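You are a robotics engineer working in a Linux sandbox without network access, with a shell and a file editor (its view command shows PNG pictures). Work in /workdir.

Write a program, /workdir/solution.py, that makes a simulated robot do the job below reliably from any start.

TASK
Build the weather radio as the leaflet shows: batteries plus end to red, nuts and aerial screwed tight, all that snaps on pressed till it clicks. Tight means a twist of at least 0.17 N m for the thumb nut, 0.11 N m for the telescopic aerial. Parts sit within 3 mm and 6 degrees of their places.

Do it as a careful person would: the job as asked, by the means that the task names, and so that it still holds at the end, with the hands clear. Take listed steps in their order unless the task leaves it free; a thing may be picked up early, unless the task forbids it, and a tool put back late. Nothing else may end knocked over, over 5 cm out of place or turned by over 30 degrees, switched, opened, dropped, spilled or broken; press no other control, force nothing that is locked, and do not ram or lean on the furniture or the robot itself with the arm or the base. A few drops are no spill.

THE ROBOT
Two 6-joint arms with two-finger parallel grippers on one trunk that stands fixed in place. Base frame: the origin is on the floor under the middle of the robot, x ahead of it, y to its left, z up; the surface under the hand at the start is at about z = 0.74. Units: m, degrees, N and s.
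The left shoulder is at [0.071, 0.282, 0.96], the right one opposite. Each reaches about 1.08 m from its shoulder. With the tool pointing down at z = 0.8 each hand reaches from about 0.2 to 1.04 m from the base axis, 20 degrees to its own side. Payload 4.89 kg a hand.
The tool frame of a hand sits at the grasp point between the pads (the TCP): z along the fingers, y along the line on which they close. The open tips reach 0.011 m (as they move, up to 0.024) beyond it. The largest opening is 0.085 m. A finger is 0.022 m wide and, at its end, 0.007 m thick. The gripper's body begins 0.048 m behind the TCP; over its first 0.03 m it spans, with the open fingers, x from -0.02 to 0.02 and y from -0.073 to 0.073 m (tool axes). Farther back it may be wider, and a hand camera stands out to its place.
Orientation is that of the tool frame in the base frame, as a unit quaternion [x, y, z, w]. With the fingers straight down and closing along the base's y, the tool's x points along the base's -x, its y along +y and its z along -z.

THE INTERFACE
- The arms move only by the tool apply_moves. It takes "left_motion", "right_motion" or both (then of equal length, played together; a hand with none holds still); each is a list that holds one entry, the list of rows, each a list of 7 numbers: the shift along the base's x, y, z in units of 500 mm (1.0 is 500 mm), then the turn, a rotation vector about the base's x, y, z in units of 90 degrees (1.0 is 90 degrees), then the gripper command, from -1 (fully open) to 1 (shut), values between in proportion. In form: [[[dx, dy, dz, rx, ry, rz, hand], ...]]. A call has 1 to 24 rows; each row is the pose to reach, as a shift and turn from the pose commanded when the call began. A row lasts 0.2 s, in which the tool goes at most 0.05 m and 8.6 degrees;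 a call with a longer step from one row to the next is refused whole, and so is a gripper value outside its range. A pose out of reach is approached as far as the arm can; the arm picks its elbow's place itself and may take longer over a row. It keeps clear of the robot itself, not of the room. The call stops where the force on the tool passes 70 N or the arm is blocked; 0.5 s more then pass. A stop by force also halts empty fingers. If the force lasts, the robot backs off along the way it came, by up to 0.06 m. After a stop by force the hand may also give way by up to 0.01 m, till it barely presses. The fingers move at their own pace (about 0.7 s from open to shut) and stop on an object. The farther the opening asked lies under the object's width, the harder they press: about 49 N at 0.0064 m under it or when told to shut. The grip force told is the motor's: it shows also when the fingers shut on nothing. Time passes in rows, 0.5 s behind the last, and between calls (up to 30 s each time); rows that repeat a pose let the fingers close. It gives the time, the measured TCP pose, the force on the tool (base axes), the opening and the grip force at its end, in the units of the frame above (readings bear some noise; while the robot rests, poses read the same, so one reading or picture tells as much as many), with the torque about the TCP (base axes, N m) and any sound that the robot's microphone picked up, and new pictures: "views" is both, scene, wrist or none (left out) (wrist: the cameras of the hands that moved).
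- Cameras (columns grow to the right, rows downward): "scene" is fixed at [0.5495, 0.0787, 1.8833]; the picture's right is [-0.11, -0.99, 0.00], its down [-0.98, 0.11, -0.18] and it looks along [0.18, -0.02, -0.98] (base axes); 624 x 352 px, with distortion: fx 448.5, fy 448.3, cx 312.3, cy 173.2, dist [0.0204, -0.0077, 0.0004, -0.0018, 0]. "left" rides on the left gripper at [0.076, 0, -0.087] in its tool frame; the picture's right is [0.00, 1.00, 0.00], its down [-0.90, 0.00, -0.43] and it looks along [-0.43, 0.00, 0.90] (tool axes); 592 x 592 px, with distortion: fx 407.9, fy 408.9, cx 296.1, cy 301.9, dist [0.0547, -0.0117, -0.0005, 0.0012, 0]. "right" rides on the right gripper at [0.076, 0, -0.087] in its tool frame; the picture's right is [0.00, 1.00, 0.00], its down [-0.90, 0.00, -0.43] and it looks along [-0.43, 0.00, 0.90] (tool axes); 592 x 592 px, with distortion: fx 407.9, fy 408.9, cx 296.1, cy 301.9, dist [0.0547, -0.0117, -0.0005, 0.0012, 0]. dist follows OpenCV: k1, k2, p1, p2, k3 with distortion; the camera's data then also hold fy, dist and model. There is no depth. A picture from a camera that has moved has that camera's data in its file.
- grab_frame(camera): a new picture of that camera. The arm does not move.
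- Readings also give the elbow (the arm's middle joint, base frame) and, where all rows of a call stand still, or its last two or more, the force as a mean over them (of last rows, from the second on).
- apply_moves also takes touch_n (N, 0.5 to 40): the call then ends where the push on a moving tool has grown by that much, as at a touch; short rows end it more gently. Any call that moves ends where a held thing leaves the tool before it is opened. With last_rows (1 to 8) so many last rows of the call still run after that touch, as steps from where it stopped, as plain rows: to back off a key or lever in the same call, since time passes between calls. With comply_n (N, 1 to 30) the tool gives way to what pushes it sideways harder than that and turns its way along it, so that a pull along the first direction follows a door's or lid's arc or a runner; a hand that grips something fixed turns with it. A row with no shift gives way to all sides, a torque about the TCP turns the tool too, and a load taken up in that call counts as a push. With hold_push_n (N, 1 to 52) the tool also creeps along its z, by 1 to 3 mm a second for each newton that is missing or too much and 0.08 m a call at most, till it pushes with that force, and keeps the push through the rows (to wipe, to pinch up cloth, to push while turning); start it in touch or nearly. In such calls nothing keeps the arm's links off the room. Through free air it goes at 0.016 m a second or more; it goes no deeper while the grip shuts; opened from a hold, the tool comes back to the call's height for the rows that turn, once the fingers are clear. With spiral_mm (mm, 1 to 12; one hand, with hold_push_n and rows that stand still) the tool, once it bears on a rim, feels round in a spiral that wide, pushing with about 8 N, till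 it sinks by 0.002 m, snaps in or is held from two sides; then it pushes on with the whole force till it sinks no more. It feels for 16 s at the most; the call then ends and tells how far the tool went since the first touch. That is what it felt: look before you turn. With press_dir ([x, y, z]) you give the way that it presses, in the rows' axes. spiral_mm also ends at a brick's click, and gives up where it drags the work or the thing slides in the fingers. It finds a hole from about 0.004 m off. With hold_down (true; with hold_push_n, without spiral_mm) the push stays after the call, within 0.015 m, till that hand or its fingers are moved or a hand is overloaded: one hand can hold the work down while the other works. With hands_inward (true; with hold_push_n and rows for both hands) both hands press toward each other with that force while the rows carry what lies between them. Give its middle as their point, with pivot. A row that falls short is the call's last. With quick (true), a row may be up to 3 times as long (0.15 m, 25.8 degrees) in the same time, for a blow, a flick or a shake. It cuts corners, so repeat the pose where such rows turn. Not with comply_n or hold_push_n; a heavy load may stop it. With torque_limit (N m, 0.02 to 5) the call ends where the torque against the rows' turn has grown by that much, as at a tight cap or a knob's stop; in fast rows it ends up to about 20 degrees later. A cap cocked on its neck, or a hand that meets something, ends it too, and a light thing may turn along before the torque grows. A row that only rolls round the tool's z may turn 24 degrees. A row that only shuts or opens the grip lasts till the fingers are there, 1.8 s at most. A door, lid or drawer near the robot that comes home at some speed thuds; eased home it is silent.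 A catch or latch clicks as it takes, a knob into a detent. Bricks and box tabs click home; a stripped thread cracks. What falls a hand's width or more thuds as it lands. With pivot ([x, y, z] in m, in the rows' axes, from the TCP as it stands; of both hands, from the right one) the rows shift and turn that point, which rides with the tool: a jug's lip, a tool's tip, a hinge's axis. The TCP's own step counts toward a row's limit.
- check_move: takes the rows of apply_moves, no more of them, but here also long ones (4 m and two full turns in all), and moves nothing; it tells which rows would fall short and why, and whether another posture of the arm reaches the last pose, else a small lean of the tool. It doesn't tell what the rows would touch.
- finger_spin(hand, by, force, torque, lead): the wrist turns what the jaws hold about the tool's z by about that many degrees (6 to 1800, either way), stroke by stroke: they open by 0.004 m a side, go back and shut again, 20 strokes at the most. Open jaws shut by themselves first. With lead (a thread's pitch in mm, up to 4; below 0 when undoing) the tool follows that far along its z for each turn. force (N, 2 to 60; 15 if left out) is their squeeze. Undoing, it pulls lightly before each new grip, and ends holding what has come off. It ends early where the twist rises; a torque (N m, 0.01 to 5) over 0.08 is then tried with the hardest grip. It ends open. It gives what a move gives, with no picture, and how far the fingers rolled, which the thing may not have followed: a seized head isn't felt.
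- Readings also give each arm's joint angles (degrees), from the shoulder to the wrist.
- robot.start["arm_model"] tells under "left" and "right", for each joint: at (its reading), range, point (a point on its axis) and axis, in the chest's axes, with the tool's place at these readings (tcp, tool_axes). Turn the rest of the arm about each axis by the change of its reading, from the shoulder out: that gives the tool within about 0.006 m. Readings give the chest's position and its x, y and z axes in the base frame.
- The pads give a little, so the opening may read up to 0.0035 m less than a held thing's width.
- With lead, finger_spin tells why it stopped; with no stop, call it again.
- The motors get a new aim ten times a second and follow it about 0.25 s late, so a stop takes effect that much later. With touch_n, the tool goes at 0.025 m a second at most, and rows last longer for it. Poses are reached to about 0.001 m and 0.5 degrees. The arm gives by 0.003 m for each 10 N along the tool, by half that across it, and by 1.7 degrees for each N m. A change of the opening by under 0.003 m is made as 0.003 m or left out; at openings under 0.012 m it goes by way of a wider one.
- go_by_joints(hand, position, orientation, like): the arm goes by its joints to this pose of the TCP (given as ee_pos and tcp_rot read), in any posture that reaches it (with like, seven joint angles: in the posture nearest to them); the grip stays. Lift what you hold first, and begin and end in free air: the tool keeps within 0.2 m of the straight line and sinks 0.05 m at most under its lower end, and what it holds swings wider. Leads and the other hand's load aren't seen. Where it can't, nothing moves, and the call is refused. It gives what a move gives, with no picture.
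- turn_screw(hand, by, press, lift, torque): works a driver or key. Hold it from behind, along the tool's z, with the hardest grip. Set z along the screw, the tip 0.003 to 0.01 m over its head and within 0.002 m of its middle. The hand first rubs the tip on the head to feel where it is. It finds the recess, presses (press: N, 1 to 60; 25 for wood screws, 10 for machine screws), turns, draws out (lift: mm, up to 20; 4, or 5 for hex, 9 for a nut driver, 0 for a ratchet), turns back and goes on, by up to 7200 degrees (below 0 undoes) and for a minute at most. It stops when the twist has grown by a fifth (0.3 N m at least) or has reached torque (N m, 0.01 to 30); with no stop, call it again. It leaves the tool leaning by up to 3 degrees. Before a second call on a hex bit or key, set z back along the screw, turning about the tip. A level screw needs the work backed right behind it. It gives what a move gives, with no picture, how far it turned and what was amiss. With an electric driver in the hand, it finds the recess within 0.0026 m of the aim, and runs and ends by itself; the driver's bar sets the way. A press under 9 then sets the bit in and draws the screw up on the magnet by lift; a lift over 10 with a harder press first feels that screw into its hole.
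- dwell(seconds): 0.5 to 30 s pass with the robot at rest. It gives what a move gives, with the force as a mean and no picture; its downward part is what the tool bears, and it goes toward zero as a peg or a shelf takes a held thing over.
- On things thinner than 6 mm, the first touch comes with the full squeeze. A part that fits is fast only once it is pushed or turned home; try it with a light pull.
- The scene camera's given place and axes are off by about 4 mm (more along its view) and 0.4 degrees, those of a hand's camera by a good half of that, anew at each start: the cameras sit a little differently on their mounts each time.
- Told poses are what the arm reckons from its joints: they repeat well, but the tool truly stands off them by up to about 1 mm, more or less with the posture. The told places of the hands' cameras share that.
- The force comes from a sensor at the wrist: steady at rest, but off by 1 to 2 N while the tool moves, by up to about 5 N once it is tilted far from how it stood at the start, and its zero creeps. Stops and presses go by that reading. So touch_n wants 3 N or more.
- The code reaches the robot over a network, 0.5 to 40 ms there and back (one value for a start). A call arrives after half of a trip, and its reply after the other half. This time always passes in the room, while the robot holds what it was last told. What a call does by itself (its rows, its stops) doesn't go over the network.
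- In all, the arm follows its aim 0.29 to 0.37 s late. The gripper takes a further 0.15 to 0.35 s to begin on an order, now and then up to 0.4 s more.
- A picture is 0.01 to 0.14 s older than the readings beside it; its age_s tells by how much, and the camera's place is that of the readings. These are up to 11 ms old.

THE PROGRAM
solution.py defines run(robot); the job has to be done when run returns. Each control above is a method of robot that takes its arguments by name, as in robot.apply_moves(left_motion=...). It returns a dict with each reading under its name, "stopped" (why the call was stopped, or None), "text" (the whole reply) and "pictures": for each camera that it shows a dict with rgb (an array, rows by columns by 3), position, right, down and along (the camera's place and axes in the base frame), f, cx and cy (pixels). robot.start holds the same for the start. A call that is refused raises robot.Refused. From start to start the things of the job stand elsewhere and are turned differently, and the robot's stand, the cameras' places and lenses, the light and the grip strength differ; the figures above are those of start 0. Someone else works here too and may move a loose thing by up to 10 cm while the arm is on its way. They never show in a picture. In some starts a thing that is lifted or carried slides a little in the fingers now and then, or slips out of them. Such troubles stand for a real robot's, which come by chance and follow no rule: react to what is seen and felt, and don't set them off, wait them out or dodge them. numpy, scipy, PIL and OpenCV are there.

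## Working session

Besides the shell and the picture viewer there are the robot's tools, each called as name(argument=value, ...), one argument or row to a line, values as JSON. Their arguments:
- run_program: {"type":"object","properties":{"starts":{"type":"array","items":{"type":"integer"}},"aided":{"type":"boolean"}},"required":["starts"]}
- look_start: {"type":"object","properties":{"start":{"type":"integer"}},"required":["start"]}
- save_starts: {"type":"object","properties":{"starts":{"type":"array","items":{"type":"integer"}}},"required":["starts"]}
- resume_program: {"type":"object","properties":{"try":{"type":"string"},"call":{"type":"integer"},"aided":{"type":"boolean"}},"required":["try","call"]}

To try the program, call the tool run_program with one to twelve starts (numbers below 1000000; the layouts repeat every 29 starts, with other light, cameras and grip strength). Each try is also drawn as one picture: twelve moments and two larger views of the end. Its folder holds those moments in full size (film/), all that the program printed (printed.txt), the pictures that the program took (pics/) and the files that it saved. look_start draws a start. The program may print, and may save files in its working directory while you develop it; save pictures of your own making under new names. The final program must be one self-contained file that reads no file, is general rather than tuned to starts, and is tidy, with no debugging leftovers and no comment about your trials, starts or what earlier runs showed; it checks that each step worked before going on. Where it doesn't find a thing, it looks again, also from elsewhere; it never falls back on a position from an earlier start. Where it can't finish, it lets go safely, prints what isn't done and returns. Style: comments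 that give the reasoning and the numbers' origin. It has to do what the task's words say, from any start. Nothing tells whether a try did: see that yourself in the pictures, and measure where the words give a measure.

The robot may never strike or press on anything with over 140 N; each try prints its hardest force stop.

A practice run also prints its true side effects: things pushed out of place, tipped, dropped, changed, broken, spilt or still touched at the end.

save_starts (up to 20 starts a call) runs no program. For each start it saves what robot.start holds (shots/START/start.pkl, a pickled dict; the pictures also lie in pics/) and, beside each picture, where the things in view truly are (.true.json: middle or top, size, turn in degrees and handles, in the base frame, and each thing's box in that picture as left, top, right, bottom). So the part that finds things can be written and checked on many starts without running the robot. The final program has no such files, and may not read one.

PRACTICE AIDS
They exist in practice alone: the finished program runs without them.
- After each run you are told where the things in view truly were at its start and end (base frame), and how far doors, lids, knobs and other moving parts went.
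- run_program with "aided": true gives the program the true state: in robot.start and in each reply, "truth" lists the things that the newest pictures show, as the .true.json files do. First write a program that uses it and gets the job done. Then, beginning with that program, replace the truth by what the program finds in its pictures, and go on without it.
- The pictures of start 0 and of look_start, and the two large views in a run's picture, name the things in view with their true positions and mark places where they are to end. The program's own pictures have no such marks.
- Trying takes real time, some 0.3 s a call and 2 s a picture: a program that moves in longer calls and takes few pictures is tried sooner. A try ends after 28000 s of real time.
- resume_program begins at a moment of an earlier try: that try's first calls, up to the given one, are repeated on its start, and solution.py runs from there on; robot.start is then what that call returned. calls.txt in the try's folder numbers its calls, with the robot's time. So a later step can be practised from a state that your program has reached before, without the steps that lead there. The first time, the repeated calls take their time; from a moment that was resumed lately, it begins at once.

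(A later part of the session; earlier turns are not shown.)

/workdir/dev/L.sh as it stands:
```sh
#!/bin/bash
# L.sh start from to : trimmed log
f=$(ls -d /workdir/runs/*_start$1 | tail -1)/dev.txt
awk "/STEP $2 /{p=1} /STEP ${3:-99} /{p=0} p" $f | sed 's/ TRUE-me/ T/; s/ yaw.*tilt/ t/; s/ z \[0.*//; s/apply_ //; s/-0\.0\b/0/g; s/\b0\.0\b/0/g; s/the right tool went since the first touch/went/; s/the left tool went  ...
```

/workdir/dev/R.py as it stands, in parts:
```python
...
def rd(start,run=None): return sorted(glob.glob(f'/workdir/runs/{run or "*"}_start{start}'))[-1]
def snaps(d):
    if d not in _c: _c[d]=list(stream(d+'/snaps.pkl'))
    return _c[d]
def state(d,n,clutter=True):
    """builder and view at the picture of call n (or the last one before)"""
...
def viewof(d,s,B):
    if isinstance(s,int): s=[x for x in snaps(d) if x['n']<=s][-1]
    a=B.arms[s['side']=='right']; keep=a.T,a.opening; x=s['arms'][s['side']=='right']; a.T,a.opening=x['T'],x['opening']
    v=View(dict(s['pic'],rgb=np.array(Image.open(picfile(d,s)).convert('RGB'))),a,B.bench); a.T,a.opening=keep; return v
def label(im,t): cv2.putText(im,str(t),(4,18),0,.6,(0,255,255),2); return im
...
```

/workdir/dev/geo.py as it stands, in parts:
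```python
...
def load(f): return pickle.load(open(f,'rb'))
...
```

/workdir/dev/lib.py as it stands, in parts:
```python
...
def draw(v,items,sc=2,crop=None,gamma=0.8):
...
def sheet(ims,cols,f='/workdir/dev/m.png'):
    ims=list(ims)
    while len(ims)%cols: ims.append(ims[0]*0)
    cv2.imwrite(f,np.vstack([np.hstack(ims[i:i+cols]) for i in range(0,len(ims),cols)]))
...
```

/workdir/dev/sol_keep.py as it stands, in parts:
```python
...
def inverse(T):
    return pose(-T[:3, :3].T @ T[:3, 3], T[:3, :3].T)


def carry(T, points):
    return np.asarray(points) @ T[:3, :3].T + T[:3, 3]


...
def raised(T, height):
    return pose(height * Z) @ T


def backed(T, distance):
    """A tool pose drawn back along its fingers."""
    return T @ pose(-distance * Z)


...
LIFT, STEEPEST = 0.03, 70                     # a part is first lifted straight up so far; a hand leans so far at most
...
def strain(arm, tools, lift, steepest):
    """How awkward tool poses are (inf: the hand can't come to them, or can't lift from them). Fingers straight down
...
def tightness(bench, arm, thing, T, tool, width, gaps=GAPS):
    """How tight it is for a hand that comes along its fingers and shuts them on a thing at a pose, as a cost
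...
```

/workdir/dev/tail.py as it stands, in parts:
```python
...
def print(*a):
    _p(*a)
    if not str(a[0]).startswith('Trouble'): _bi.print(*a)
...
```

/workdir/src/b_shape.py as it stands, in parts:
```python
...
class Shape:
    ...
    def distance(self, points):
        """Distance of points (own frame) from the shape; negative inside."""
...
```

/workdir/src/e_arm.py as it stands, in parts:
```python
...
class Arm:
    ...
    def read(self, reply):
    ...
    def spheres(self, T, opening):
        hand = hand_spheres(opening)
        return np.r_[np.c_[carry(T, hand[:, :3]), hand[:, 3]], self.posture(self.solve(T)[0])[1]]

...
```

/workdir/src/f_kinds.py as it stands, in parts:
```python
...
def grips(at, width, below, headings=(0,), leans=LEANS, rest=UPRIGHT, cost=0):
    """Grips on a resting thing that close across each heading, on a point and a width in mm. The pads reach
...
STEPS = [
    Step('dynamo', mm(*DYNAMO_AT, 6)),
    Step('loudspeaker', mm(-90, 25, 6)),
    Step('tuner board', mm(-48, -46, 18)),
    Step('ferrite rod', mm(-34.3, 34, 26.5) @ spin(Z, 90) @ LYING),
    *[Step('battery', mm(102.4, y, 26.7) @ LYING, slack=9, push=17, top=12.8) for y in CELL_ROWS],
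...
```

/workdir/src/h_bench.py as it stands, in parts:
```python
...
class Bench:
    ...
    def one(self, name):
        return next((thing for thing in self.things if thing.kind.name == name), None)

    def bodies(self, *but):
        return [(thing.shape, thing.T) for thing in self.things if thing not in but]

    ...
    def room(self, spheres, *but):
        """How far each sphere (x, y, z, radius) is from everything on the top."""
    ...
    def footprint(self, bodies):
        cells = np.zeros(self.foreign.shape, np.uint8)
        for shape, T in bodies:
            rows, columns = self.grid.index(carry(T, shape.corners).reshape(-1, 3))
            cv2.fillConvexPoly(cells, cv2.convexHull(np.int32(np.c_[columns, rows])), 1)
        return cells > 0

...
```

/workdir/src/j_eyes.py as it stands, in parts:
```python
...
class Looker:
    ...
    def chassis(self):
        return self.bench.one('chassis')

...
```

```bash
cd /workdir; dev/L.sh 104 0 | head -50; echo; dev/L.sh 109 0 | head -60; grep find runs/024_start104/dev.txt | head -22 | cut -c1-100;  grep find runs/024_start109/dev.txt | head -22 | cut -c1-100
```

```text
[33] STEP 0 dynamo cpu 18 t 73
[33] take tuning knob l lean 0 w 34 open 56 cost 0 at [0.729 0.047 0.766]
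[35] refit tuning knob 1 0.94 [-0.7 0.6 0][0 0 0] T [2.0 -1.0 1.0] t 0
[37] refit tuning knob 2 0.48 [0 0 0][0 0 0] T [-59.0 15.0 1.0] t 0
[39] Trouble: the tuning knob is not in the fingers as planned.
[39] RECOVER
[41] STEP 0 dynamo cpu 20 t 103
[41] take tuning knob l lean 0 w 34 open 56 cost 0 at [0.728 0.048 0.766]
[43] refit tuning knob 1 0.00 [0 0 0][0 0 0] T [-59.0 15.0 1.0] t 0
[43] Trouble: the tuning knob is not where it was.
[43] RECOVER
[43] STEP 0 dynamo cpu 22 t 108
[43] take tuning knob l lean 0 w 34 open 56 cost 0 at [0.728 0.048 0.766]
[45] refit tuning knob 1 0.00 [0 0 0][0 0 0] T [-59.0 15.0 1.0] t 0
[45] Trouble: the tuning knob is not where it was.
[45] RECOVER
[45] STEP 0 dynamo cpu 24 t 112
[45] take tuning knob l lean 0 w 34 open 56 cost 0 at [0.728 0.048 0.766]
[47] refit tuning knob 1 0.00 [0 0 0][0 0 0] T [-59.0 15.0 1.0] t 0
[47] Trouble: the tuning knob is not where it was.
[47] RECOVER
[47] STEP 0 dynamo cpu 27 t 118
[47] take tuning knob l lean 0 w 34 open 56 cost 0 at [0.728 0.048 0.766]
[49] refit tuning knob 1 0.00 [0 0 0][0 0 0] T [-59.0 15.0 1.0] t 0
[49] Trouble: the tuning knob is not where it was.
[49] RECOVER
[49] STEP 0 dynamo cpu 29 t 122
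[49] take tuning knob l lean 0 w 34 open 56 cost 0 at [0.728 0.048 0.766]
[51] refit tuning knob 1 0.00 [0 0 0][0 0 0] T [-59.0 15.0 1.0] t 0
[51] Trouble: the tuning knob is not where it was.
[51] RECOVER
[51] STEP 0 dynamo cpu 32 t 126
[51] take tuning knob r lean 0 w 34 open 56 cost 0 at [0.728 0.048 0.766]
[54] refit tuning knob 1 0.00 [0 0 0][0 0 0] T [-59.0 15.0 1.0] t 0
[54] Trouble: the tuning knob is not where it was.
[54] RECOVER
[54] STEP 0 dynamo cpu 34 t 138
[54] take tuning knob r lean 0 w 34 open 56 cost 0 at [0.728 0.048 0.766]
[56] refit tuning knob 1 0.00 [0 0 0][0 0 0] T [-59.0 15.0 1.0] t 0
[56] Trouble: the tuning knob is not where it was.
[56] RECOVER
[56] STEP 0 dynamo cpu 36 t 142
[56] take tuning knob r lean 0 w 34 open 56 cost 0 at [0.728 0.048 0.766]
[58] refit tuning knob 1 0.00 [0 0 0][0 0 0] T [-59.0 15.0 1.0] t 0
[58] Trouble: the tuning knob is not where it was.
[58] RECOVER
[58] STEP 0 dynamo cpu 39 t 147
[58] take tuning knob r lean 0 w 34 open 56 cost 0 at [0.728 0.048 0.766]
[60] refit tuning knob 1 0.00 [0 0 0][0 0 0] T [-59.0 15.0 1.0] t 0
[60] Trouble: the tuning knob is not where it was.

[33] STEP 0 dynamo cpu 18 t 77
[33] take bulb l lean 0 w 14 open 22 cost 0.7 at [0.76 0.095 0.766]
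[35] refit bulb 1 0.70 [-0.1 1.1 0][0 0 2.3] 
[37] refit bulb 2 0.69 [-0.2 -0.2 0][0 0 -0.4] 
[39] gripped 13.4 F [-0.4 0.6 0.7]
[40] sight 0.18 [0.2 0.1 0][0 0 0] 
[41] put_down l lean 0 w 14 open 36 cost 0 at [0.795 0.313 0.766]
[45] sight 0.32 [-0.2 -0.2 0.3][0 0.4 0] 
[47] l {'touch_': 4} at [795.7 312.4 766.8] F [-0.1 0.4 1.0] tz 0.01 w 0.0134 | touch
[49] take tuner board l lean 0 w 28 open 50 cost 0 at [0.746 0.242 0.77]
[51] refit tuner board 1 0.31 [0 0 0][0 0 0] T [2.0 30.0 0] t 0
[51] Trouble: the tuner board is not where it was.
[51] RECOVER
[51] STEP 0 dynamo cpu 23 t 126
[51] take tuner board l lean 0 w 18 open 40 cost 0 at [0.741 0.192 0.771]
[53] refit tuner board 1 0.30 [0 0 0][0 0 0] T [2.0 30.0 0] t 0
[53] Trouble: the tuner board is not where it was.
[53] RECOVER
[53] STEP 0 dynamo cpu 25 t 135
[53] take tuner board l lean 0 w 18 open 40 cost 0 at [0.741 0.192 0.771]
[55] refit tuner board 1 0.30 [0 0 0][0 0 0] T [2.0 30.0 0] t 0
[55] Trouble: the tuner board is not where it was.
[55] RECOVER
[55] STEP 0 dynamo cpu 27 t 143
[55] take tuner board l lean 0 w 28 open 50 cost 0 at [0.746 0.242 0.77]
[57] refit tuner board 1 0.31 [0 0 0][0 0 0] T [2.0 30.0 0] t 0
[57] Trouble: the tuner board is not where it was.
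[57] RECOVER
[57] STEP 0 dynamo cpu 29 t 151
[57] take tuner board l lean 15 w 28 open 50 cost 0.1 at [0.747 0.245 0.772]
[59] refit tuner board 1 0.23 [0 0 0][0 0 0] T [2.0 30.0 0] t 0
[59] Trouble: the tuner board is not where it was.
[59] RECOVER
[59] STEP 0 dynamo cpu 30 t 159
[59] take tuner board l lean 15 w 18 open 40 cost 0.1 at [0.741 0.189 0.773]
[61] refit tuner board 1 0.27 [0 0 0][0 0 0] T [2.0 30.0 0] t 0
[61] Trouble: the tuner board is not where it was.
[61] RECOVER
[61] STEP 0 dynamo cpu 32 t 167
[61] take tuner board l lean 15 w 18 open 40 cost 0.1 at [0.741 0.195 0.773]
[63] refit tuner board 1 0.32 [0 0 0][0 0 0] T [2.0 30.0 0] t 0
[63] Trouble: the tuner board is not where it was.
[63] RECOVER
[63] STEP 0 dynamo cpu 35 t 175
[63] take tuner board l lean 15 w 18 open 40 cost 0.2 at [0.741 0.195 0.773]
[65] refit tuner board 1 0.30 [0 0 0][0 0 0] T [2.0 30.0 0] t 0
[65] Trouble: the tuner board is not where it was.
[65] RECOVER
[65] STEP 0 dynamo cpu 37 t 184
[65] take tuner board l lean 15 w 18 open 40 cost 0.2 at [0.741 0.189 0.773]
[67] refit tuner board 1 0.30 [0 0 0][0 0 0] T [2.0 30.0 0] t 0
[67] Trouble: the tuner board is not where it was.
[67] RECOVER
[67] STEP 0 dynamo cpu 39 t 192
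[67] take tuner board l lean 15 w 28 open 50 cost 0.2 at [0.747 0.245 0.772]
[69] refit tuner board 1 0.37 [-0.4 10.8 0][0 0 -0.1] T [2.0 19.0 0] t 0
[69] Trouble: the tuner board lies otherwise than planned.
[69] RECOVER
[69] STEP 0 dynamo cpu 41 t 200
[69] take tuner board l lean 0 w 28 open 50 cost 0 at [0.746 0.253 0.77]
[20]   find chassis 0.34 [0.857 -0.088 0.769][0.0 -0.0 1.0] TRUE-me [1.0 -1.0 0.0] yaw -88.0 tilt 0 
[33]   find panel 0.63 [0.946 0.239 0.754][-0.0 0.0 1.0] TRUE-me [1.0 -0.0 -0.0] yaw 11.0 tilt 0 z [
[33]   find lid 0.71 [1.072 -0.414 0.752][-0.0 0.0 1.0] TRUE-me [1.0 -0.0 -0.0] yaw 10.0 tilt 0 z [0
[33]   find stand 0.61 [0.757 -0.325 0.752][0.0 0.0 1.0]
[33]   find tray 0.71 [0.866 -0.334 0.744][0.0 0.0 1.0]
[33]   find tuner board 0.61 [0.754 0.184 0.76][-0.0 0.0 1.0] TRUE-me [1.0 -0.0 -0.0] yaw -91.0 tilt
[33]   find loudspeaker 0.55 [0.7 -0.19 0.756][0.0 -0.0 1.0] TRUE-me [1.0 -0.0 -0.0] yaw 73.0 tilt 0
[33]   find dynamo 0.61 [0.889 -0.52 0.767][-0.0 -0.0 1.0] TRUE-me [1.0 -0.0 -1.0] yaw 0.0 tilt 0 z 
[33]   find ferrite rod 0.66 [0.728 -0.101 0.748][-1.0 -0.0 0.0] TRUE-me [1.0 -1.0 0.0] yaw -129.0 t
[33]   find battery 0.63 [1.014 -0.271 0.753][-1.0 -0.0 0.0] TRUE-me [1.0 1.0 0.0] yaw -110.0 tilt 0
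[33]   find battery 0.57 [1.013 -0.384 0.753][-1.0 -0.0 -0.0] TRUE-me [1.0 1.0 0.0] yaw -89.0 tilt 1
[33]   find battery 0.50 [1.032 -0.156 0.753][-1.0 -0.0 -0.0] TRUE-me [1.0 -1.0 0.0] yaw 127.0 tilt 
[33]   find tuning knob 0.75 [0.729 0.047 0.748][0.0 -0.0 1.0] TRUE-me [1.0 0.0 1.0] yaw 117.0 tilt 
[33]   find cap 0.73 [0.666 -0.013 0.753][0.0 0.0 1.0]
[33]   find crank 0.70 [0.905 0.096 0.749][-0.17 0.98 0.0]
[33]   find thumb nut 0.77 [0.781 -0.477 0.748][-0.0 -0.0 1.0] TRUE-me [1.0 -0.0 0.0] yaw -12.0 tilt
[33]   find thumb nut 0.76 [0.704 -0.073 0.748][-0.0 0.0 1.0] TRUE-me [0.0 -1.0 0.0] yaw 136.0 tilt 
[33]   find small knob 0.82 [0.666 0.2 0.748][-0.0 -0.0 1.0] TRUE-me [0.0 -0.0 1.0] yaw 23.0 tilt 0 
[33]   find small knob 0.78 [0.687 0.12 0.748][0.0 -0.0 1.0] TRUE-me [1.0 -1.0 1.0] yaw 162.0 tilt 0
[33]   find aerial 0.71 [0.758 -0.383 0.815][-0.0 0.0 1.0] TRUE-me [0.0 -0.0 0.0] yaw -89.0 tilt 0 z
[33]   find bulb 0.51 [0.689 -0.315 0.747][-1.0 -0.0 0.0]
[20]   find chassis 0.35 [0.866 0.086 0.768][0.0 -0.0 1.0] TRUE-me [2.0 -1.0 1.0] yaw -89.0 tilt 0 z
[33]   find panel 0.70 [0.931 0.411 0.754][0.0 0.0 1.0] TRUE-me [-2.0 -0.0 -0.0] yaw -154.0 tilt 0 z
[33]   find lid 0.85 [1.099 -0.214 0.752][-0.0 0.0 1.0] TRUE-me [-0.0 1.0 -0.0] yaw -113.0 tilt 0 z 
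[33]   find stand 0.60 [0.698 -0.155 0.752][0.0 0.0 1.0]
[33]   find tray 0.68 [0.891 -0.166 0.744][0.0 0.0 1.0]
[33]   find tuner board 0.60 [0.741 0.196 0.76][0.0 -0.0 1.0] TRUE-me [-1.0 -0.0 -0.0] yaw 84.0 tilt
[33]   find loudspeaker 0.55 [0.815 -0.345 0.756][0.0 0.0 1.0] TRUE-me [-0.0 1.0 -0.0] yaw 58.0 tilt
[33]   find dynamo 0.63 [0.698 -0.288 0.767][0.0 -0.0 1.0] TRUE-me [-1.0 0.0 -1.0] yaw -17.0 tilt 0 
[33]   find ferrite rod 0.71 [0.658 0.089 0.748][-1.0 0.0 -0.0] TRUE-me [-1.0 -0.0 0.0] yaw -112.0 t
[33]   find battery 0.58 [0.795 -0.229 0.753][-1.0 0.0 -0.0] TRUE-me [1.0 2.0 0.0] yaw -143.0 tilt 0
[33]   find battery 0.58 [0.795 -0.118 0.753][-1.0 -0.0 -0.0] TRUE-me [-1.0 2.0 0.0] yaw -86.0 tilt 
[33]   find battery 0.58 [1.013 -0.022 0.753][-1.0 0.0 -0.0] TRUE-me [-2.0 1.0 0.0] yaw 19.0 tilt 0 
[33]   find tuning knob 0.72 [0.708 0.002 0.748][0.0 -0.0 1.0] TRUE-me [-1.0 1.0 1.0] yaw -6.0 tilt 
[33]   find cap 0.70 [0.668 0.185 0.753][-0.0 0.0 1.0]
[33]   find crank 0.74 [0.697 0.424 0.749][-0.17 0.98 -0.0]
[33]   find thumb nut 0.76 [0.728 0.34 0.748][0.0 -0.0 1.0] TRUE-me [-1.0 -0.0 0.0] yaw -65.0 tilt 0
[33]   find thumb nut 0.68 [0.712 0.062 0.748][0.0 -0.0 1.0] TRUE-me [-1.0 0.0 0.0] yaw -16.0 tilt 0
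[33]   find small knob 0.84 [1.029 0.182 0.748][-0.0 -0.0 1.0] TRUE-me [-1.0 0.0 1.0] yaw -151.0 til
[33]   find small knob 0.74 [0.984 0.078 0.748][0.0 -0.0 1.0] TRUE-me [-1.0 -0.0 1.0] yaw 22.0 tilt 
[33]   find aerial 0.63 [0.693 -0.214 0.815][0.0 -0.0 1.0] TRUE-me [-1.0 2.0 0.0] yaw -95.0 tilt 0 z
[33]   find bulb 0.34 [0.762 0.092 0.747][-1.0 -0.0 -0.0]
```

```bash
cd /workdir/dev; diff <(cat src_bak1/i_plan.py src_bak1/h_bench.py src_bak1/g_find.py src_bak1/f_kinds.py) <(cat ../src/i_plan.py ../src/h_bench.py ../src/g_find.py ../src/f_kinds.py) | cut -c1-220
```

```text
244,247c244,250
<     def overlaps(self, thing):
<         """A thing that reaches over another one may lie on it, or half on it."""
<         own = ndimage.binary_erosion(self.footprint([(thing.shape, thing.T)]))
<         return (own & self.footprint(self.bodies(thing))).any()
---
>     def levels(self, points, *but):
>         """How high it is under points, as seen from far above."""
>         eye = points.mean(0) + 30 * Z
>         return np.maximum(eye[2] - cast(self.bodies(*but), eye, unit(points - eye))[0], TABLE)
> 
>     def uneven(self, thing):
>         return np.ptp(self.levels(carry(thing.T, thing.shape.wire), thing)) > 0.002
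363,364c366,385
< FLAT = [0.01, 0.01, 1e-4, 1e-4, 1e-4, 0.2]            # leeway of a thing that rests on something level
< ASKEW = [0.008, 0.008, 0.006, 0.2, 0.2, 0.2]          # and of one that may lie on an edge or a rib
---
> FLAT = np.array([0.01, 0.01, 1e-4, 1e-4, 1e-4, 0.2])          # leeway of a thing that rests on something level
> ASKEW = np.array([0.008, 0.008, 0.006, 0.2, 0.2, 0.2])        # and of one that may lie on an edge or a rib
> 
> 
> def best_fit(fits):
>     """Of some (pose, share of the edges found), the best."""
>     return max(fits, key=lambda found: np.nan_to_num(found[1]))
> 
> 
> def settle(views, bench, kind, T):
>     """Fits a thing that isn't on the bench yet as it rests on what is under its middle, or askew if that is uneven.
>     More freedom always fits a little better, and must make up for that."""
>     shape, reaches = kind.shape, (int(7 + 90 * kind.shape.radius), 8, 5, 3)
>     T = raised(T, bench.levels(carry(T, shape.middle[None]))[0] - carry(T, shape.wire)[:, 2].min())
>     near = neighbours(bench.bodies(), shape, T)
>     fits = [fit(views, shape, T, FLAT, near, reaches, 200)]
>     if bench.uneven(Thing(kind, fits[0][0])):
>         T, share = fit(views, shape, raised(T, 0.003), ASKEW, near, reaches, 200)
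>         fits.append((T, 0.92 * share))
>     return best_fit(fits)
369,370c390,391
<     bodies, allowed = bench.bodies(), bench.allowed(*bench.things * fallen)
<     explained = [view.explained(bodies) for view in views]
---
>     allowed = bench.allowed(*bench.things * fallen)
>     explained = [view.explained(bench.bodies()) for view in views]
372,383c393,400
<              for guess in guesses(views, explained, kind, rest, low, high, level, allowed)]
<     best, reaches = (0.0, None), (int(7 + 90 * kind.shape.radius), 8, 5, 3)
<     for merit, T in sorted(found, key=lambda guess: -guess[0])[:8 * len(levels) * len(rests)]:
<         thing = Thing(kind, T)
<         if merit > best[0] and not bench.taken(thing.middle):
<             near = neighbours(bodies, kind.shape, T)
<             ways = [(T, FLAT)] if kind.name in ('chassis', 'aerial') and not fallen or not (fallen or bench.overlaps(thing)) \
<                 else [(T, FLAT), (raised(T, 0.004), ASKEW)]
<             for start, leeway in ways:
<                 T, share = fit(views, kind.shape, start, leeway, near, reaches, 200)
<                 if merit * share > best[0] and not bench.taken(carry(T, kind.shape.middle)):
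<                     best = (merit * share, Thing(kind, T))
---
>              for guess in guesses(views, explained, kind, rest, low, high, level, allowed)
>              if abs(bench.levels(carry(guess[1], kind.shape.middle[None]))[0] - level) < 0.018]
>     best = (0.0, None)
>     for merit, T in sorted(found, key=lambda guess: -guess[0])[:8 * len(rests)]:
>         if merit > best[0]:
>             T, share = settle(views, bench, kind, T)
>             if merit * share > best[0] and not bench.taken(carry(T, kind.shape.middle)):
>                 best = (merit * share, Thing(kind, T))
408,409c425,428
< UPRIGHT, LYING = np.eye(4), spin(Y, 90)
< ON_EDGE = spin(Y, 10) @ spin(X, 90)           # the crank on its side: its hub is 5.4 mm thicker than its handle
---
> UPRIGHT, LYING, FLIPPED = np.eye(4), spin(Y, 90), spin(X, 180)
> ON_EDGE = {side: spin(Y, 10) @ spin(X, 90 * side) for side in (1, -1)}       # the crank's hub is thicker than its handle
> ON_RIM = spin(Y, 62)                          # the loudspeaker, on the edges of its magnet and its rim
> ROUND, BOTH_WAYS, ACROSS = 24, (0, 180), (90, -90)
427a447,452
> def tipping(z, width, leans=(52, -38)):
>     """Grips that serve a part both on end and on its side, with the middle of the fingertips on its axis at a height
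>     (mm). The hand leans by 52 degrees with its camera on top, and so by 38 with the camera underneath."""
>     return [Grip(backed(mm(0, 0, z) @ tool_turn(0, lean, 180), tip_reach(width * MM)), width * MM) for lean in leans]
> 
> 
429c454
<     """fold: how many turns about its own z leave it alike. rests: how it can lie on the top."""
---
>     """fold: how many turns about its own z leave it alike. rests: how it can lie on the top, the usual way first."""
434c459
<                                     for flip in (UPRIGHT, spin(X, 180))[:1 + reversible]])
---
>                                     for flip in (UPRIGHT, FLIPPED)[:1 + reversible]])
444c469,478
< ROUND, BOTH_WAYS, ACROSS = 24, (0, 180), (90, -90)
---
> def squat(name, shape, z, width, below, count=1):
>     """A short round part with a blind hole underneath. It stands upright at first, but can fall any way up.
>     A leaning finger's corner reaches 8.7 mm lower than the middle of its tip."""
>     height = shape.high[2] / MM
>     ways = grips((0, 0, z), width, below) + tipping(10, width) + tipping(height - 10, width, (142, -128))
>     for across, headings, rest in ((width, BOTH_WAYS, LYING), (height, ACROSS, LYING), (width, (0,), FLIPPED)):
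>         ways += grips((0, 0, height / 2), across, 5, headings, (0, 15), rest, 0.3)
>     return Kind(name, shape, ways, ROUND, [UPRIGHT, LYING, FLIPPED], count=count)
> 
> 
448,449c482
< 
< HANDLE_GRIPS = grips((-38.2, 22, 64.5), 12, 9, ACROSS)       # on the chassis, once the panel is on
---
> HANDLE_GRIPS = grips((-38, 22, 64.5), 12, 9, ACROSS)         # on the chassis, once the panel is on
455c488
<     Kind('panel', PANEL, grips((-38.2, 3, 22.5), 12, 9, (90,)) + grips((-38.2, 3, 22.5), 12, 9, (-90,), cost=0.8)),
---
>     Kind('panel', PANEL, grips((-38, 3, 22.5), 12, 9, (90,)) + grips((-38, 3, 22.5), 12, 9, (-90,), cost=0.8)),
461,462c494,496
<     Kind('loudspeaker', SPEAKER, grips((0, 0, 27), 53.6, 9.3), ROUND),
<     Kind('dynamo', DYNAMO, grips((0, 0, 16), 40, 6.5), 4),
---
>     Kind('loudspeaker', SPEAKER, grips((0, 0, 27), 53.6, 9.3), ROUND, [UPRIGHT, ON_RIM]),
>     Kind('dynamo', DYNAMO, grips((0, 0, 16), 40, 6.5) + tipping(10, 40) + grips((0, 0, 12), 40, 3, BOTH_WAYS, (0, 15), LYING),
>          4, [UPRIGHT, LYING]),
466,474c500,510
<          + grips((0, 0, 0), 50, 9, ACROSS, rest=LYING, cost=0.4), ROUND, [LYING], count=3),
<     Kind('tuning knob', TUNING_KNOB, grips((0, 0, 9), 33.6, 6), ROUND),
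<     Kind('cap', CAP, grips((0, 0, 17), 29.5, 6), ROUND),
<     Kind('crank', CRANK, grips((0, 0, 9.5), 22, 6, BOTH_WAYS, (0, 15, -15))
<          + grips((11.2, 1.9, 17), 43.5, 9, ACROSS, rest=ON_EDGE) + grips((0, 0, 8.2), 16.5, 7, BOTH_WAYS, rest=ON_EDGE),
<          rests=[ON_EDGE, UPRIGHT]),
<     Kind('thumb nut', NUT, grips((0, 0, 8.5), 24.8, 5.2), ROUND, count=2),
<     Kind('small knob', SMALL_KNOB, grips((0, 0, 9), 22, 6), ROUND, count=2),
<     Kind('aerial', AERIAL, grips((0, 0, 95), 8, 11, leans=(0, 15, 30)), ROUND),
---
>          + grips((0, 0, 0), 50, 9, ACROSS, rest=LYING, cost=0.4), ROUND, [LYING, UPRIGHT], count=3),
>     squat('tuning knob', TUNING_KNOB, 9, 33.6, 6),
>     squat('cap', CAP, 17, 29.5, 6),
>     Kind('crank', CRANK, grips((0, 0, 9.5), 22, 6, BOTH_WAYS, (0, 15, -15)) + [
>         grip for side, rest in ON_EDGE.items()
>         for grip in grips((11.2, 1.9 * side, 17), 43.5, 9, ACROSS, rest=rest) + grips((0, 0, 8.2), 16.5, 7, BOTH_WAYS, rest=rest)],
>         rests=[*ON_EDGE.values(), UPRIGHT]),
>     squat('thumb nut', NUT, 8.5, 24.8, 5.2, count=2),
>     squat('small knob', SMALL_KNOB, 9, 22, 6, count=2),
>     Kind('aerial', AERIAL, grips((0, 0, 95), 8, 11, leans=(0, 15, 30)) + tipping(15, 17.6)
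>          + grips((0, 0, 20), 17.6, 5, BOTH_WAYS, (0, 15), LYING), ROUND, [UPRIGHT, LYING]),
487c523
<         self.fallen = False
---
>         self.fallen = False                   # it has fallen once, so it may lie anywhere and any way up
496,497c532,534
<     """A part's way into the chassis. seat: its pose there in the end. It is let go so much above that (mm), or by
<     slack higher still. push: the force to seat it in the grip (N). top: the height on it to press on for a click."""
---
>     """A part's way into the chassis. seat: its pose there in the end. It is let go so much above that (mm); if it stops
>     higher still by more than slack, it bears on a rim. push: the force to seat it in the grip (N). top: the height on it
>     to press on for a click. twist: how tight to screw it (N m). steepest: how far the hand may lean."""
516,518c553,555
<     *[Step('battery', mm(102.8, y, 26.7) @ LYING, slack=9, push=17, top=12.8) for y in CELL_ROWS],
<     Step('panel', mm(0, 0, 42), slack=2.5),
<     Step('lid', mm(101.5, 0, 37), slack=3, push=20, top=24, steepest=35),
---
>     *[Step('battery', mm(102.4, y, 26.7) @ LYING, slack=9, push=17, top=12.8) for y in CELL_ROWS],
>     Step('panel', mm(0, 0, 42), slack=2),
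>     Step('lid', mm(101.5, 0, 37), 1, push=20, top=24, steepest=35),
520,522c557,559
<     Step('tuning knob', mm(*SHAFTS[2], 48), 1, top=16),
<     *[Step('small knob', mm(*at, 48), 1, top=16) for at in SHAFTS[:2]],
<     Step('crank', mm(*DYNAMO_AT, 48), 1, top=16.5),
---
>     Step('tuning knob', mm(*SHAFTS[2], 48), 1, top=17),
>     *[Step('small knob', mm(*at, 48), 1, top=17) for at in SHAFTS[:2]],
>     Step('crank', mm(*DYNAMO_AT, 48), 1, top=17),
524,525c561,562
<     Step('cap', mm(*LAMP, 45), 1, top=27.5),
<     Step('aerial', mm(*AERIAL_STUD, 46), 3.3, twist=0.11)]
---
>     Step('cap', mm(*LAMP, 45), 1, top=26),
>     Step('aerial', mm(*AERIAL_STUD, 46), 3.3, twist=0.11, steepest=55)]
```

```bash
cd /workdir/dev; export OPENBLAS_NUM_THREADS=1; cat lib.py; cat > a1.py <<'E'
from R import *
d=rd(99); B,v=state(d,38); b=B.bench
t=b.one('dynamo'); st=STEPS[0]
seat=raised(B.chassis.T@st.seat,st.above)
for name,T in (('here',t.T),('seat',seat)):
  for arm in B.arms:
    for gi,g in enumerate(t.kind.grips[:8]):
        tools=T@t.kind.symmetries@g.tool
        c=strain(arm,tools,LIFT,STEEPEST)
        print(name,arm.side,gi,np.round(c,1),[round(tightness(b,arm,t,T,x,g.width)[0],1) for x in tools])
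im=cv2.resize(np.uint8(np.clip((b.clutter==0).sum(0)*6+b.foreign*40+b.footprint(b.bodies())*60,0,255)),None,fx=4,fy=4,interpolation=0)
sheet([np.dstack([im]*3),draw(v,[(x.shape,x.T,[]) for x in b.things],1.4)],2)
E
python a1.py
```

```text
import glob,pickle,os,time,sys
for _f in sorted(glob.glob('/workdir/src/[a-z]_*.py')): exec(compile(open(_f).read(),_f,'exec'))
def load(f): return pickle.load(open(f,'rb'))
def rundir(l): return glob.glob(f'/workdir/runs/01[678]_start{l+29}')[0]
class FakeArm:
    def __init__(s,side): s.side=side; s.mount_error=np.eye(4); s.top_colour=None
def mkview(f,arm,b=None):
    p=load(f); arm.T,arm.opening=p['T'],p['opening']; return View(p,arm,b)
def survey_views(l):
    arms=[FakeArm('left'),FakeArm('right')]; V=[];Cv=[]; b=Bench()
    for a in arms:
        vs=[mkview(f'{rundir(l)}/{a.side}_s{k}.pkl',a,b) for k in range(4)]; a.top_colour=np.median([v.patches[0][1] for v in vs],0); V+=vs
        Cv+=[mkview(f'{rundir(l)}/{a.side}_c{k}.pkl',a,b) for k in range(3)]
    b.measure(V)
    return arms,V,Cv
def draw(v,items,sc=2,crop=None,gamma=0.8):
    im=cv2.resize((255*(np.clip(v.rgb,0,255)/255)**gamma).astype(np.uint8)[:,:,::-1],None,fx=sc,fy=sc,interpolation=cv2.INTER_CUBIC)
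    allp=[]
    for it in items:
        shape,T=it[:2]; o=Outline(v,shape,T,it[2] if len(it)>2 else (),3000); px=v.project(carry(T,o.points)); off,w=o.match(T,3); allp.append(px)
        for p,a,b in zip(px,off,w):
            cv2.circle(im,tuple(np.round((p+0.5)*sc-0.5).astype(int)),1 if sc>1.5 else 0,(0,255,0) if b>0 and abs(a)<1.5 else (255,0,255),-1)
    if crop:
        c=np.vstack(allp); c=((c.min(0)+c.max(0))/2*sc).astype(int) if len(c) else np.array([300,300])*sc
        c=np.int32(c); im=cv2.copyMakeBorder(im,crop,crop,crop,crop,0)[c[1]:c[1]+2*crop,c[0]:c[0]+2*crop]
    return np.ascontiguousarray(im)
def sheet(ims,cols,f='/workdir/dev/m.png'):
    ims=list(ims)
    while len(ims)%cols: ims.append(ims[0]*0)
    cv2.imwrite(f,np.vstack([np.hstack(ims[i:i+cols]) for i in range(0,len(ims),cols)]))
def yaw(T): return np.degrees(np.arctan2(T[1,0],T[0,0]))
TRUE={'chassis':'radio chassis','panel':'radio panel','lid':'battery lid','battery':'radio battery','aerial':'telescopic aerial','crank':'winding crank','bulb':'alert lamp','cap':'lamp dome','stand':'parts rest','tray':'battery rest'}
here left 0 [inf inf inf inf] [inf, inf, inf, inf]
here left 1 [inf inf inf inf] [inf, inf, inf, inf]
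here left 2 [inf inf inf inf] [inf, inf, 0.0, inf]
here left 3 [inf inf inf inf] [0.0, inf, inf, inf]
here left 4 [inf inf inf inf] [inf, inf, 0.0, inf]
here left 5 [inf inf inf inf] [0.0, inf, inf, np.float64(0.5)]
here left 6 [inf inf inf 1.9] [inf, inf, inf, inf]
here left 7 [inf inf inf inf] [inf, np.float64(0.7), inf, inf]
here right 0 [inf inf inf inf] [inf, inf, inf, inf]
here right 1 [inf inf inf inf] [inf, inf, inf, inf]
here right 2 [inf inf 0.1 inf] [inf, inf, inf, inf]
here right 3 [inf inf inf inf] [inf, inf, inf, inf]
here right 4 [inf inf 0.6 inf] [inf, inf, inf, inf]
here right 5 [inf inf inf inf] [inf, inf, inf, np.float64(0.5)]
here right 6 [inf inf inf inf] [inf, inf, inf, inf]
here right 7 [inf inf 0.9 inf] [inf, inf, inf, inf]
seat left 0 [0.2 0.2 0.1 0.1] [np.float64(0.4), np.float64(0.4), np.float64(0.4), np.float64(0.4)]
seat left 1 [0.2 0.2 inf inf] [np.float64(0.4), np.float64(0.4), np.float64(0.5), np.float64(0.4)]
seat left 2 [inf inf 0.1 0.1] [np.float64(0.5), np.float64(0.4), np.float64(0.4), np.float64(0.4)]
seat left 3 [0.6 0.7 inf inf] [np.float64(0.4), np.float64(0.4), inf, inf]
seat left 4 [inf inf 0.6 0.6] [inf, inf, np.float64(0.4), np.float64(0.4)]
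seat left 5 [1.3 1.4 inf inf] [np.float64(0.4), np.float64(0.5), inf, inf]
seat left 6 [1.7 1.8 inf inf] [inf, inf, inf, inf]
seat left 7 [inf inf 0.9 0.9] [inf, inf, inf, inf]
seat right 0 [0.  0.1 0.  0. ] [np.float64(0.4), np.float64(0.4), np.float64(0.4), np.float64(0.4)]
seat right 1 [inf 0.2 0.2 inf] [np.float64(0.6), inf, inf, inf]
seat right 2 [0.1 inf inf 0.1] [inf, inf, np.float64(0.6), inf]
seat right 3 [inf 0.7 0.6 inf] [np.float64(0.4), inf, inf, inf]
seat right 4 [0.6 inf inf 0.6] [inf, inf, np.float64(0.4), inf]
seat right 5 [inf 1.4 1.3 inf] [np.float64(0.4), inf, inf, inf]
seat right 6 [inf 1.8 1.7 inf] [inf, inf, inf, inf]
seat right 7 [0.9 inf inf 0.9] [inf, inf, inf, inf]Traceback (most recent call last):
  File "/workdir/dev/a1.py", line 12, in <module>
    sheet([np.dstack([im]*3),draw(v,[(x.shape,x.T,[]) for x in b.things],1.4)],2)
    ~~~~~^^^^^^^^^^^^^^^^^^^^^^^^^^^^^^^^^^^^^^^^^^^^^^^^^^^^^^^^^^^^^^^^^^^^^^^^
  File "/workdir/dev/lib.py", line 30, in sheet
    cv2.imwrite(f,np.vstack([np.hstack(ims[i:i+cols]) for i in range(0,len(ims),cols)]))
                             ~~~~~~~~~^^^^^^^^^^^^^^^
    return _nx.concatenate(arrs, 1, dtype=dtype, casting=casting)
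           ~~~~~~~~~~~~~~~^^^^^^^^^^^^^^^^^^^^^^^^^^^^^^^^^^^^^^^
ValueError: all the input array dimensions except for the concatenation axis must match exactly, but along dimension 0, the array at index 0 has size 860 and the array at index 1 has size 829
```

View /workdir/dev/m.png

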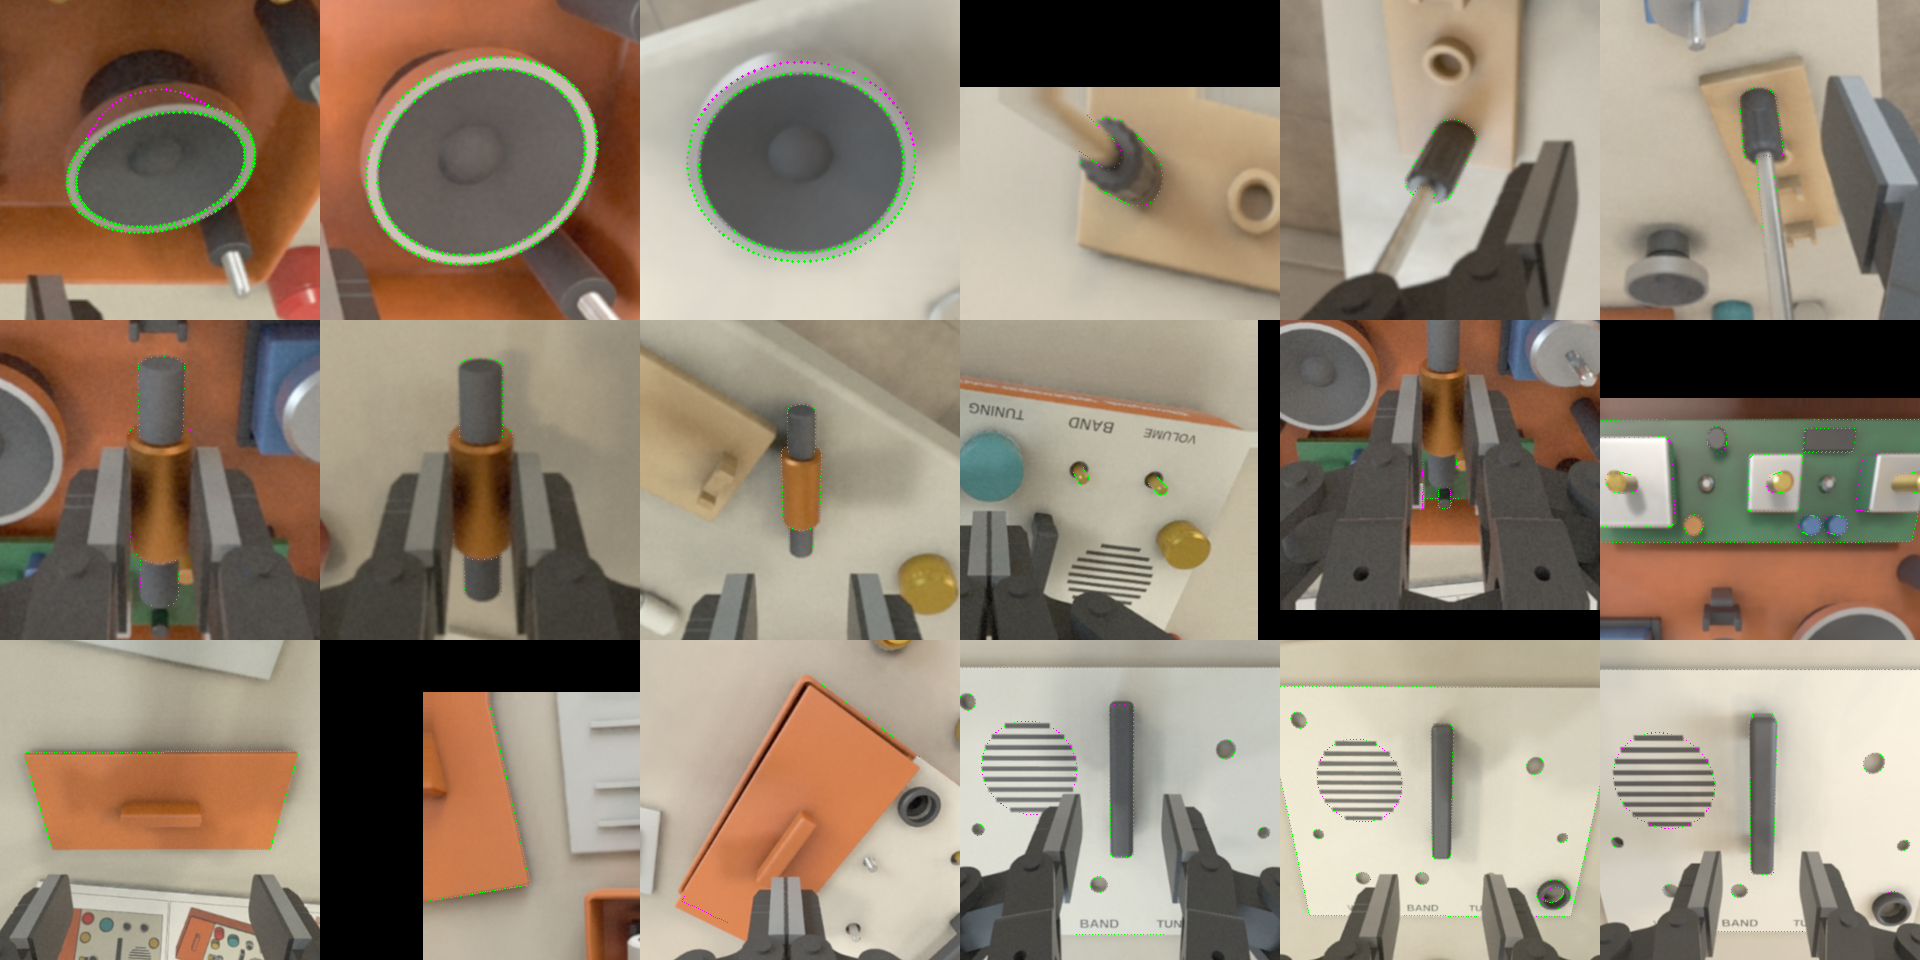

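```bash
cd /workdir/dev; export OPENBLAS_NUM_THREADS=1; python - <<'E'
from ed import *
s=open('lib.py').read()
s=s.replace("    ims=list(ims)\n","    ims=list(ims); H=max(i.shape[0] for i in ims); W=max(i.shape[1] for i in ims)\n    ims=[cv2.copyMakeBorder(i,0,H-i.shape[0],0,W-i.shape[1],0) for i in ims]\n")
open('lib.py','w').write(s)
E
python a1.py >/dev/null; cat ed.py
```

```text
def sub(f,a,b):
    f=f if f.startswith('/') else '/workdir/src/'+f
    s=open(f).read(); assert s.count(a)>=1,(f,a); open(f,'w').write(s.replace(a,b,1))
def between(f,a,b,new):
    """replace from the start of a up to (not including) b"""
    f=f if f.startswith('/') else '/workdir/src/'+f
    s=open(f).read(); i=s.index(a); j=len(s) if b is None else s.index(b,i+1); open(f,'w').write(s[:i]+new+s[j:])
```

View /workdir/dev/m.png

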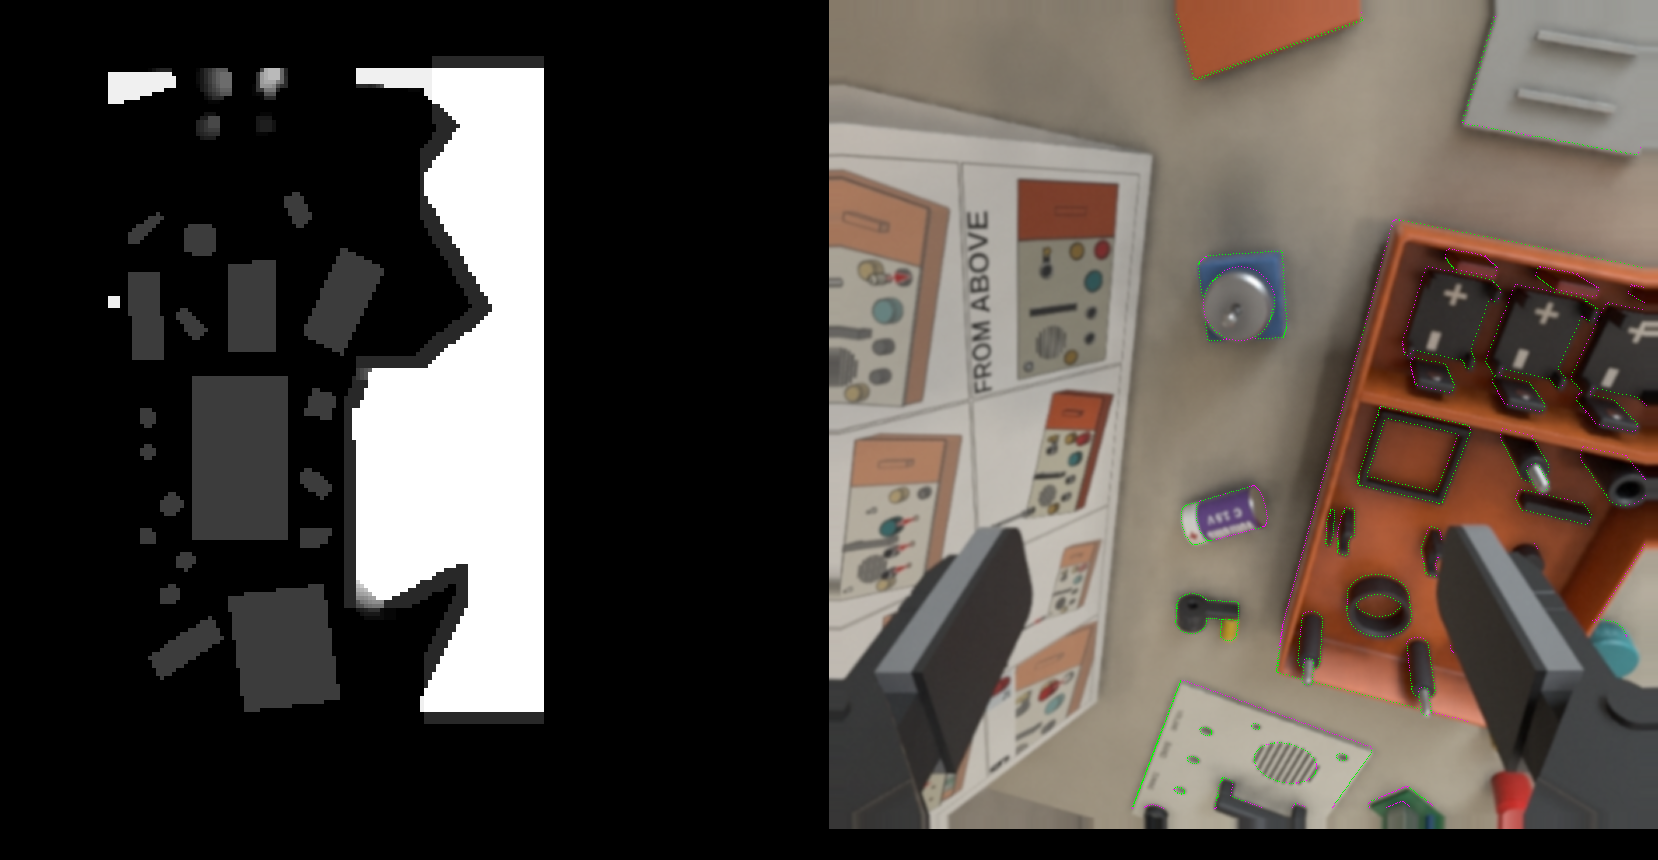

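```bash
cd /workdir/dev; export OPENBLAS_NUM_THREADS=1; cat > a1.py <<'E'
from R import *
d=rd(99); B,v=state(d,38); b=B.bench
t=b.one('dynamo'); arm=B.arms[1]
for gi in (2,4,7):
    g=t.kind.grips[gi]; tool=(t.T@t.kind.symmetries@g.tool)[2]
    for op in (g.width,g.width+.008):
      for back in (0,.03,.08):
        S=arm.spheres(backed(tool,back),op); r=b.room(S,t); i=r.argmin()
        print(gi,op,back,'room',round(r[i]*1000,1),np.round(S[i],3),np.round(carry(inverse(backed(tool,back)),S[i,:3])*1000),'own',round(1000*(t.shape.distance(carry(inverse(t.T),S[:,:3]))-S[:,3]).min(),1))
print([ (x['name'],x['centre']) for x in load('/workdir/shots/12/start.pkl').get('truth',[]) ][:40])
ims=[label(draw(viewof(d,n,B),[],1),n) for n in [s['n'] for s in snaps(d)][:9]]
sheet(ims,3)
E
python a1.py; ls /workdir/shots/12 /workdir/shots/12/pics; python -c "
import json;print([ (x['name'],x.get('centre'),x.get('size')) for x in (lambda j:j if isinstance(j,list) else j.get('things',j))(json.load(open([f for f in __import__('glob').glob('/workdir/shots/12/pics/*scene*.true.json')][0])))])"
```

```text
2 0.04 0 room -17.2 [ 0.602 -0.309  1.045  0.062] [ 314. -116. -365.] own 0.1
2 0.04 0.03 room 0.6 [ 0.593 -0.311  1.072  0.062] [ 315. -116. -363.] own 12.1
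2 0.04 0.08 room 30.0 [ 0.943 -0.076  0.835  0.004] [-8. 24. 19.] own 44.4
2 0.048 0 room -17.2 [ 0.602 -0.309  1.045  0.062] [ 314. -116. -365.] own 4.1
2 0.048 0.03 room 0.6 [ 0.593 -0.311  1.072  0.062] [ 315. -116. -363.] own 15.3
2 0.048 0.08 room 30.0 [ 0.941 -0.072  0.836  0.004] [-8. 28. 18.] own 47.4
4 0.04 0 room -15.0 [ 0.642 -0.304  1.013  0.062] [ 188. -120. -384.] own 0.1
4 0.04 0.03 room -13.5 [ 0.628 -0.307  1.04   0.062] [ 187. -120. -384.] own 12.1
4 0.04 0.08 room 13.4 [ 0.603 -0.313  1.083  0.062] [ 187. -120. -384.] own 48.1
4 0.048 0 room -15.0 [ 0.642 -0.304  1.013  0.062] [ 188. -120. -384.] own 4.1
4 0.048 0.03 room -13.5 [ 0.628 -0.307  1.04   0.062] [ 187. -120. -384.] own 15.6
4 0.048 0.08 room 13.4 [ 0.603 -0.313  1.083  0.062] [ 187. -120. -384.] own 51.0
7 0.04 0 room -27.0 [ 0.624 -0.309  0.993  0.062] [ 149. -121. -401.] own 0.1
7 0.04 0.03 room -32.3 [ 0.608 -0.313  1.018  0.062] [ 146. -121. -402.] own 10.9
7 0.04 0.08 room -17.2 [ 0.641 -0.308  1.01   0.062] [ 125. -124. -325.] own 52.1
7 0.048 0 room -27.0 [ 0.624 -0.309  0.993  0.062] [ 149. -121. -401.] own 4.1
7 0.048 0.03 room -32.3 [ 0.608 -0.313  1.018  0.062] [ 146. -121. -402.] own 13.5
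7 0.048 0.08 room -17.2 [ 0.641 -0.308  1.01   0.062] [ 125. -124. -325.] own 54.9
[]
/workdir/shots/12:
pics
start.pkl

/workdir/shots/12/pics:
000_left.json
000_left.png
000_left.true.json
000_right.json
000_right.png
000_right.true.json
000_scene.json
000_scene.png
000_scene.true.json
[('radio chassis', [0.815, -0.005, 0.769], [0.28, 0.16, 0.058]), ('loudspeaker', [0.747, -0.384, 0.756], [0.054, 0.054, 0.033]), ('dynamo', [0.96, -0.095, 0.766], [0.04, 0.04, 0.053]), ('tuner board', [0.721, 0.329, 0.76], [0.128, 0.042, 0.041]), ('radio panel', [0.895, 0.331, 0.754], [0.203, 0.16, 0.028]), ('ferrite rod', [0.651, -0.402, 0.748], [0.066, 0.016, 0.016]), ('radio battery', [0.918, -0.437, 0.753], [0.05, 0.026, 0.026]), ('radio battery', [0.95, 0.043, 0.753], [0.05, 0.026, 0.026]), ('radio battery', [0.73, -0.236, 0.753], [0.05, 0.026, 0.026]), ('battery lid', [0.998, -0.275, 0.752], [0.075, 0.16, 0.024]), ('thumb nut', [0.654, -0.073, 0.748], [0.025, 0.025, 0.016]), ('thumb nut', [0.721, 0.178, 0.748], [0.025, 0.025, 0.016]), ('telescopic aerial', [0.651, -0.31, 0.815], [0.018, 0.018, 0.134]), ('small knob', [0.653, 0.136, 0.749], [0.022, 0.022, 0.017]), ('small knob', [0.656, -0.013, 0.749], [0.022, 0.022, 0.017]), ('tuning knob', [0.698, 0.08, 0.749], [0.034, 0.034, 0.017])]
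```

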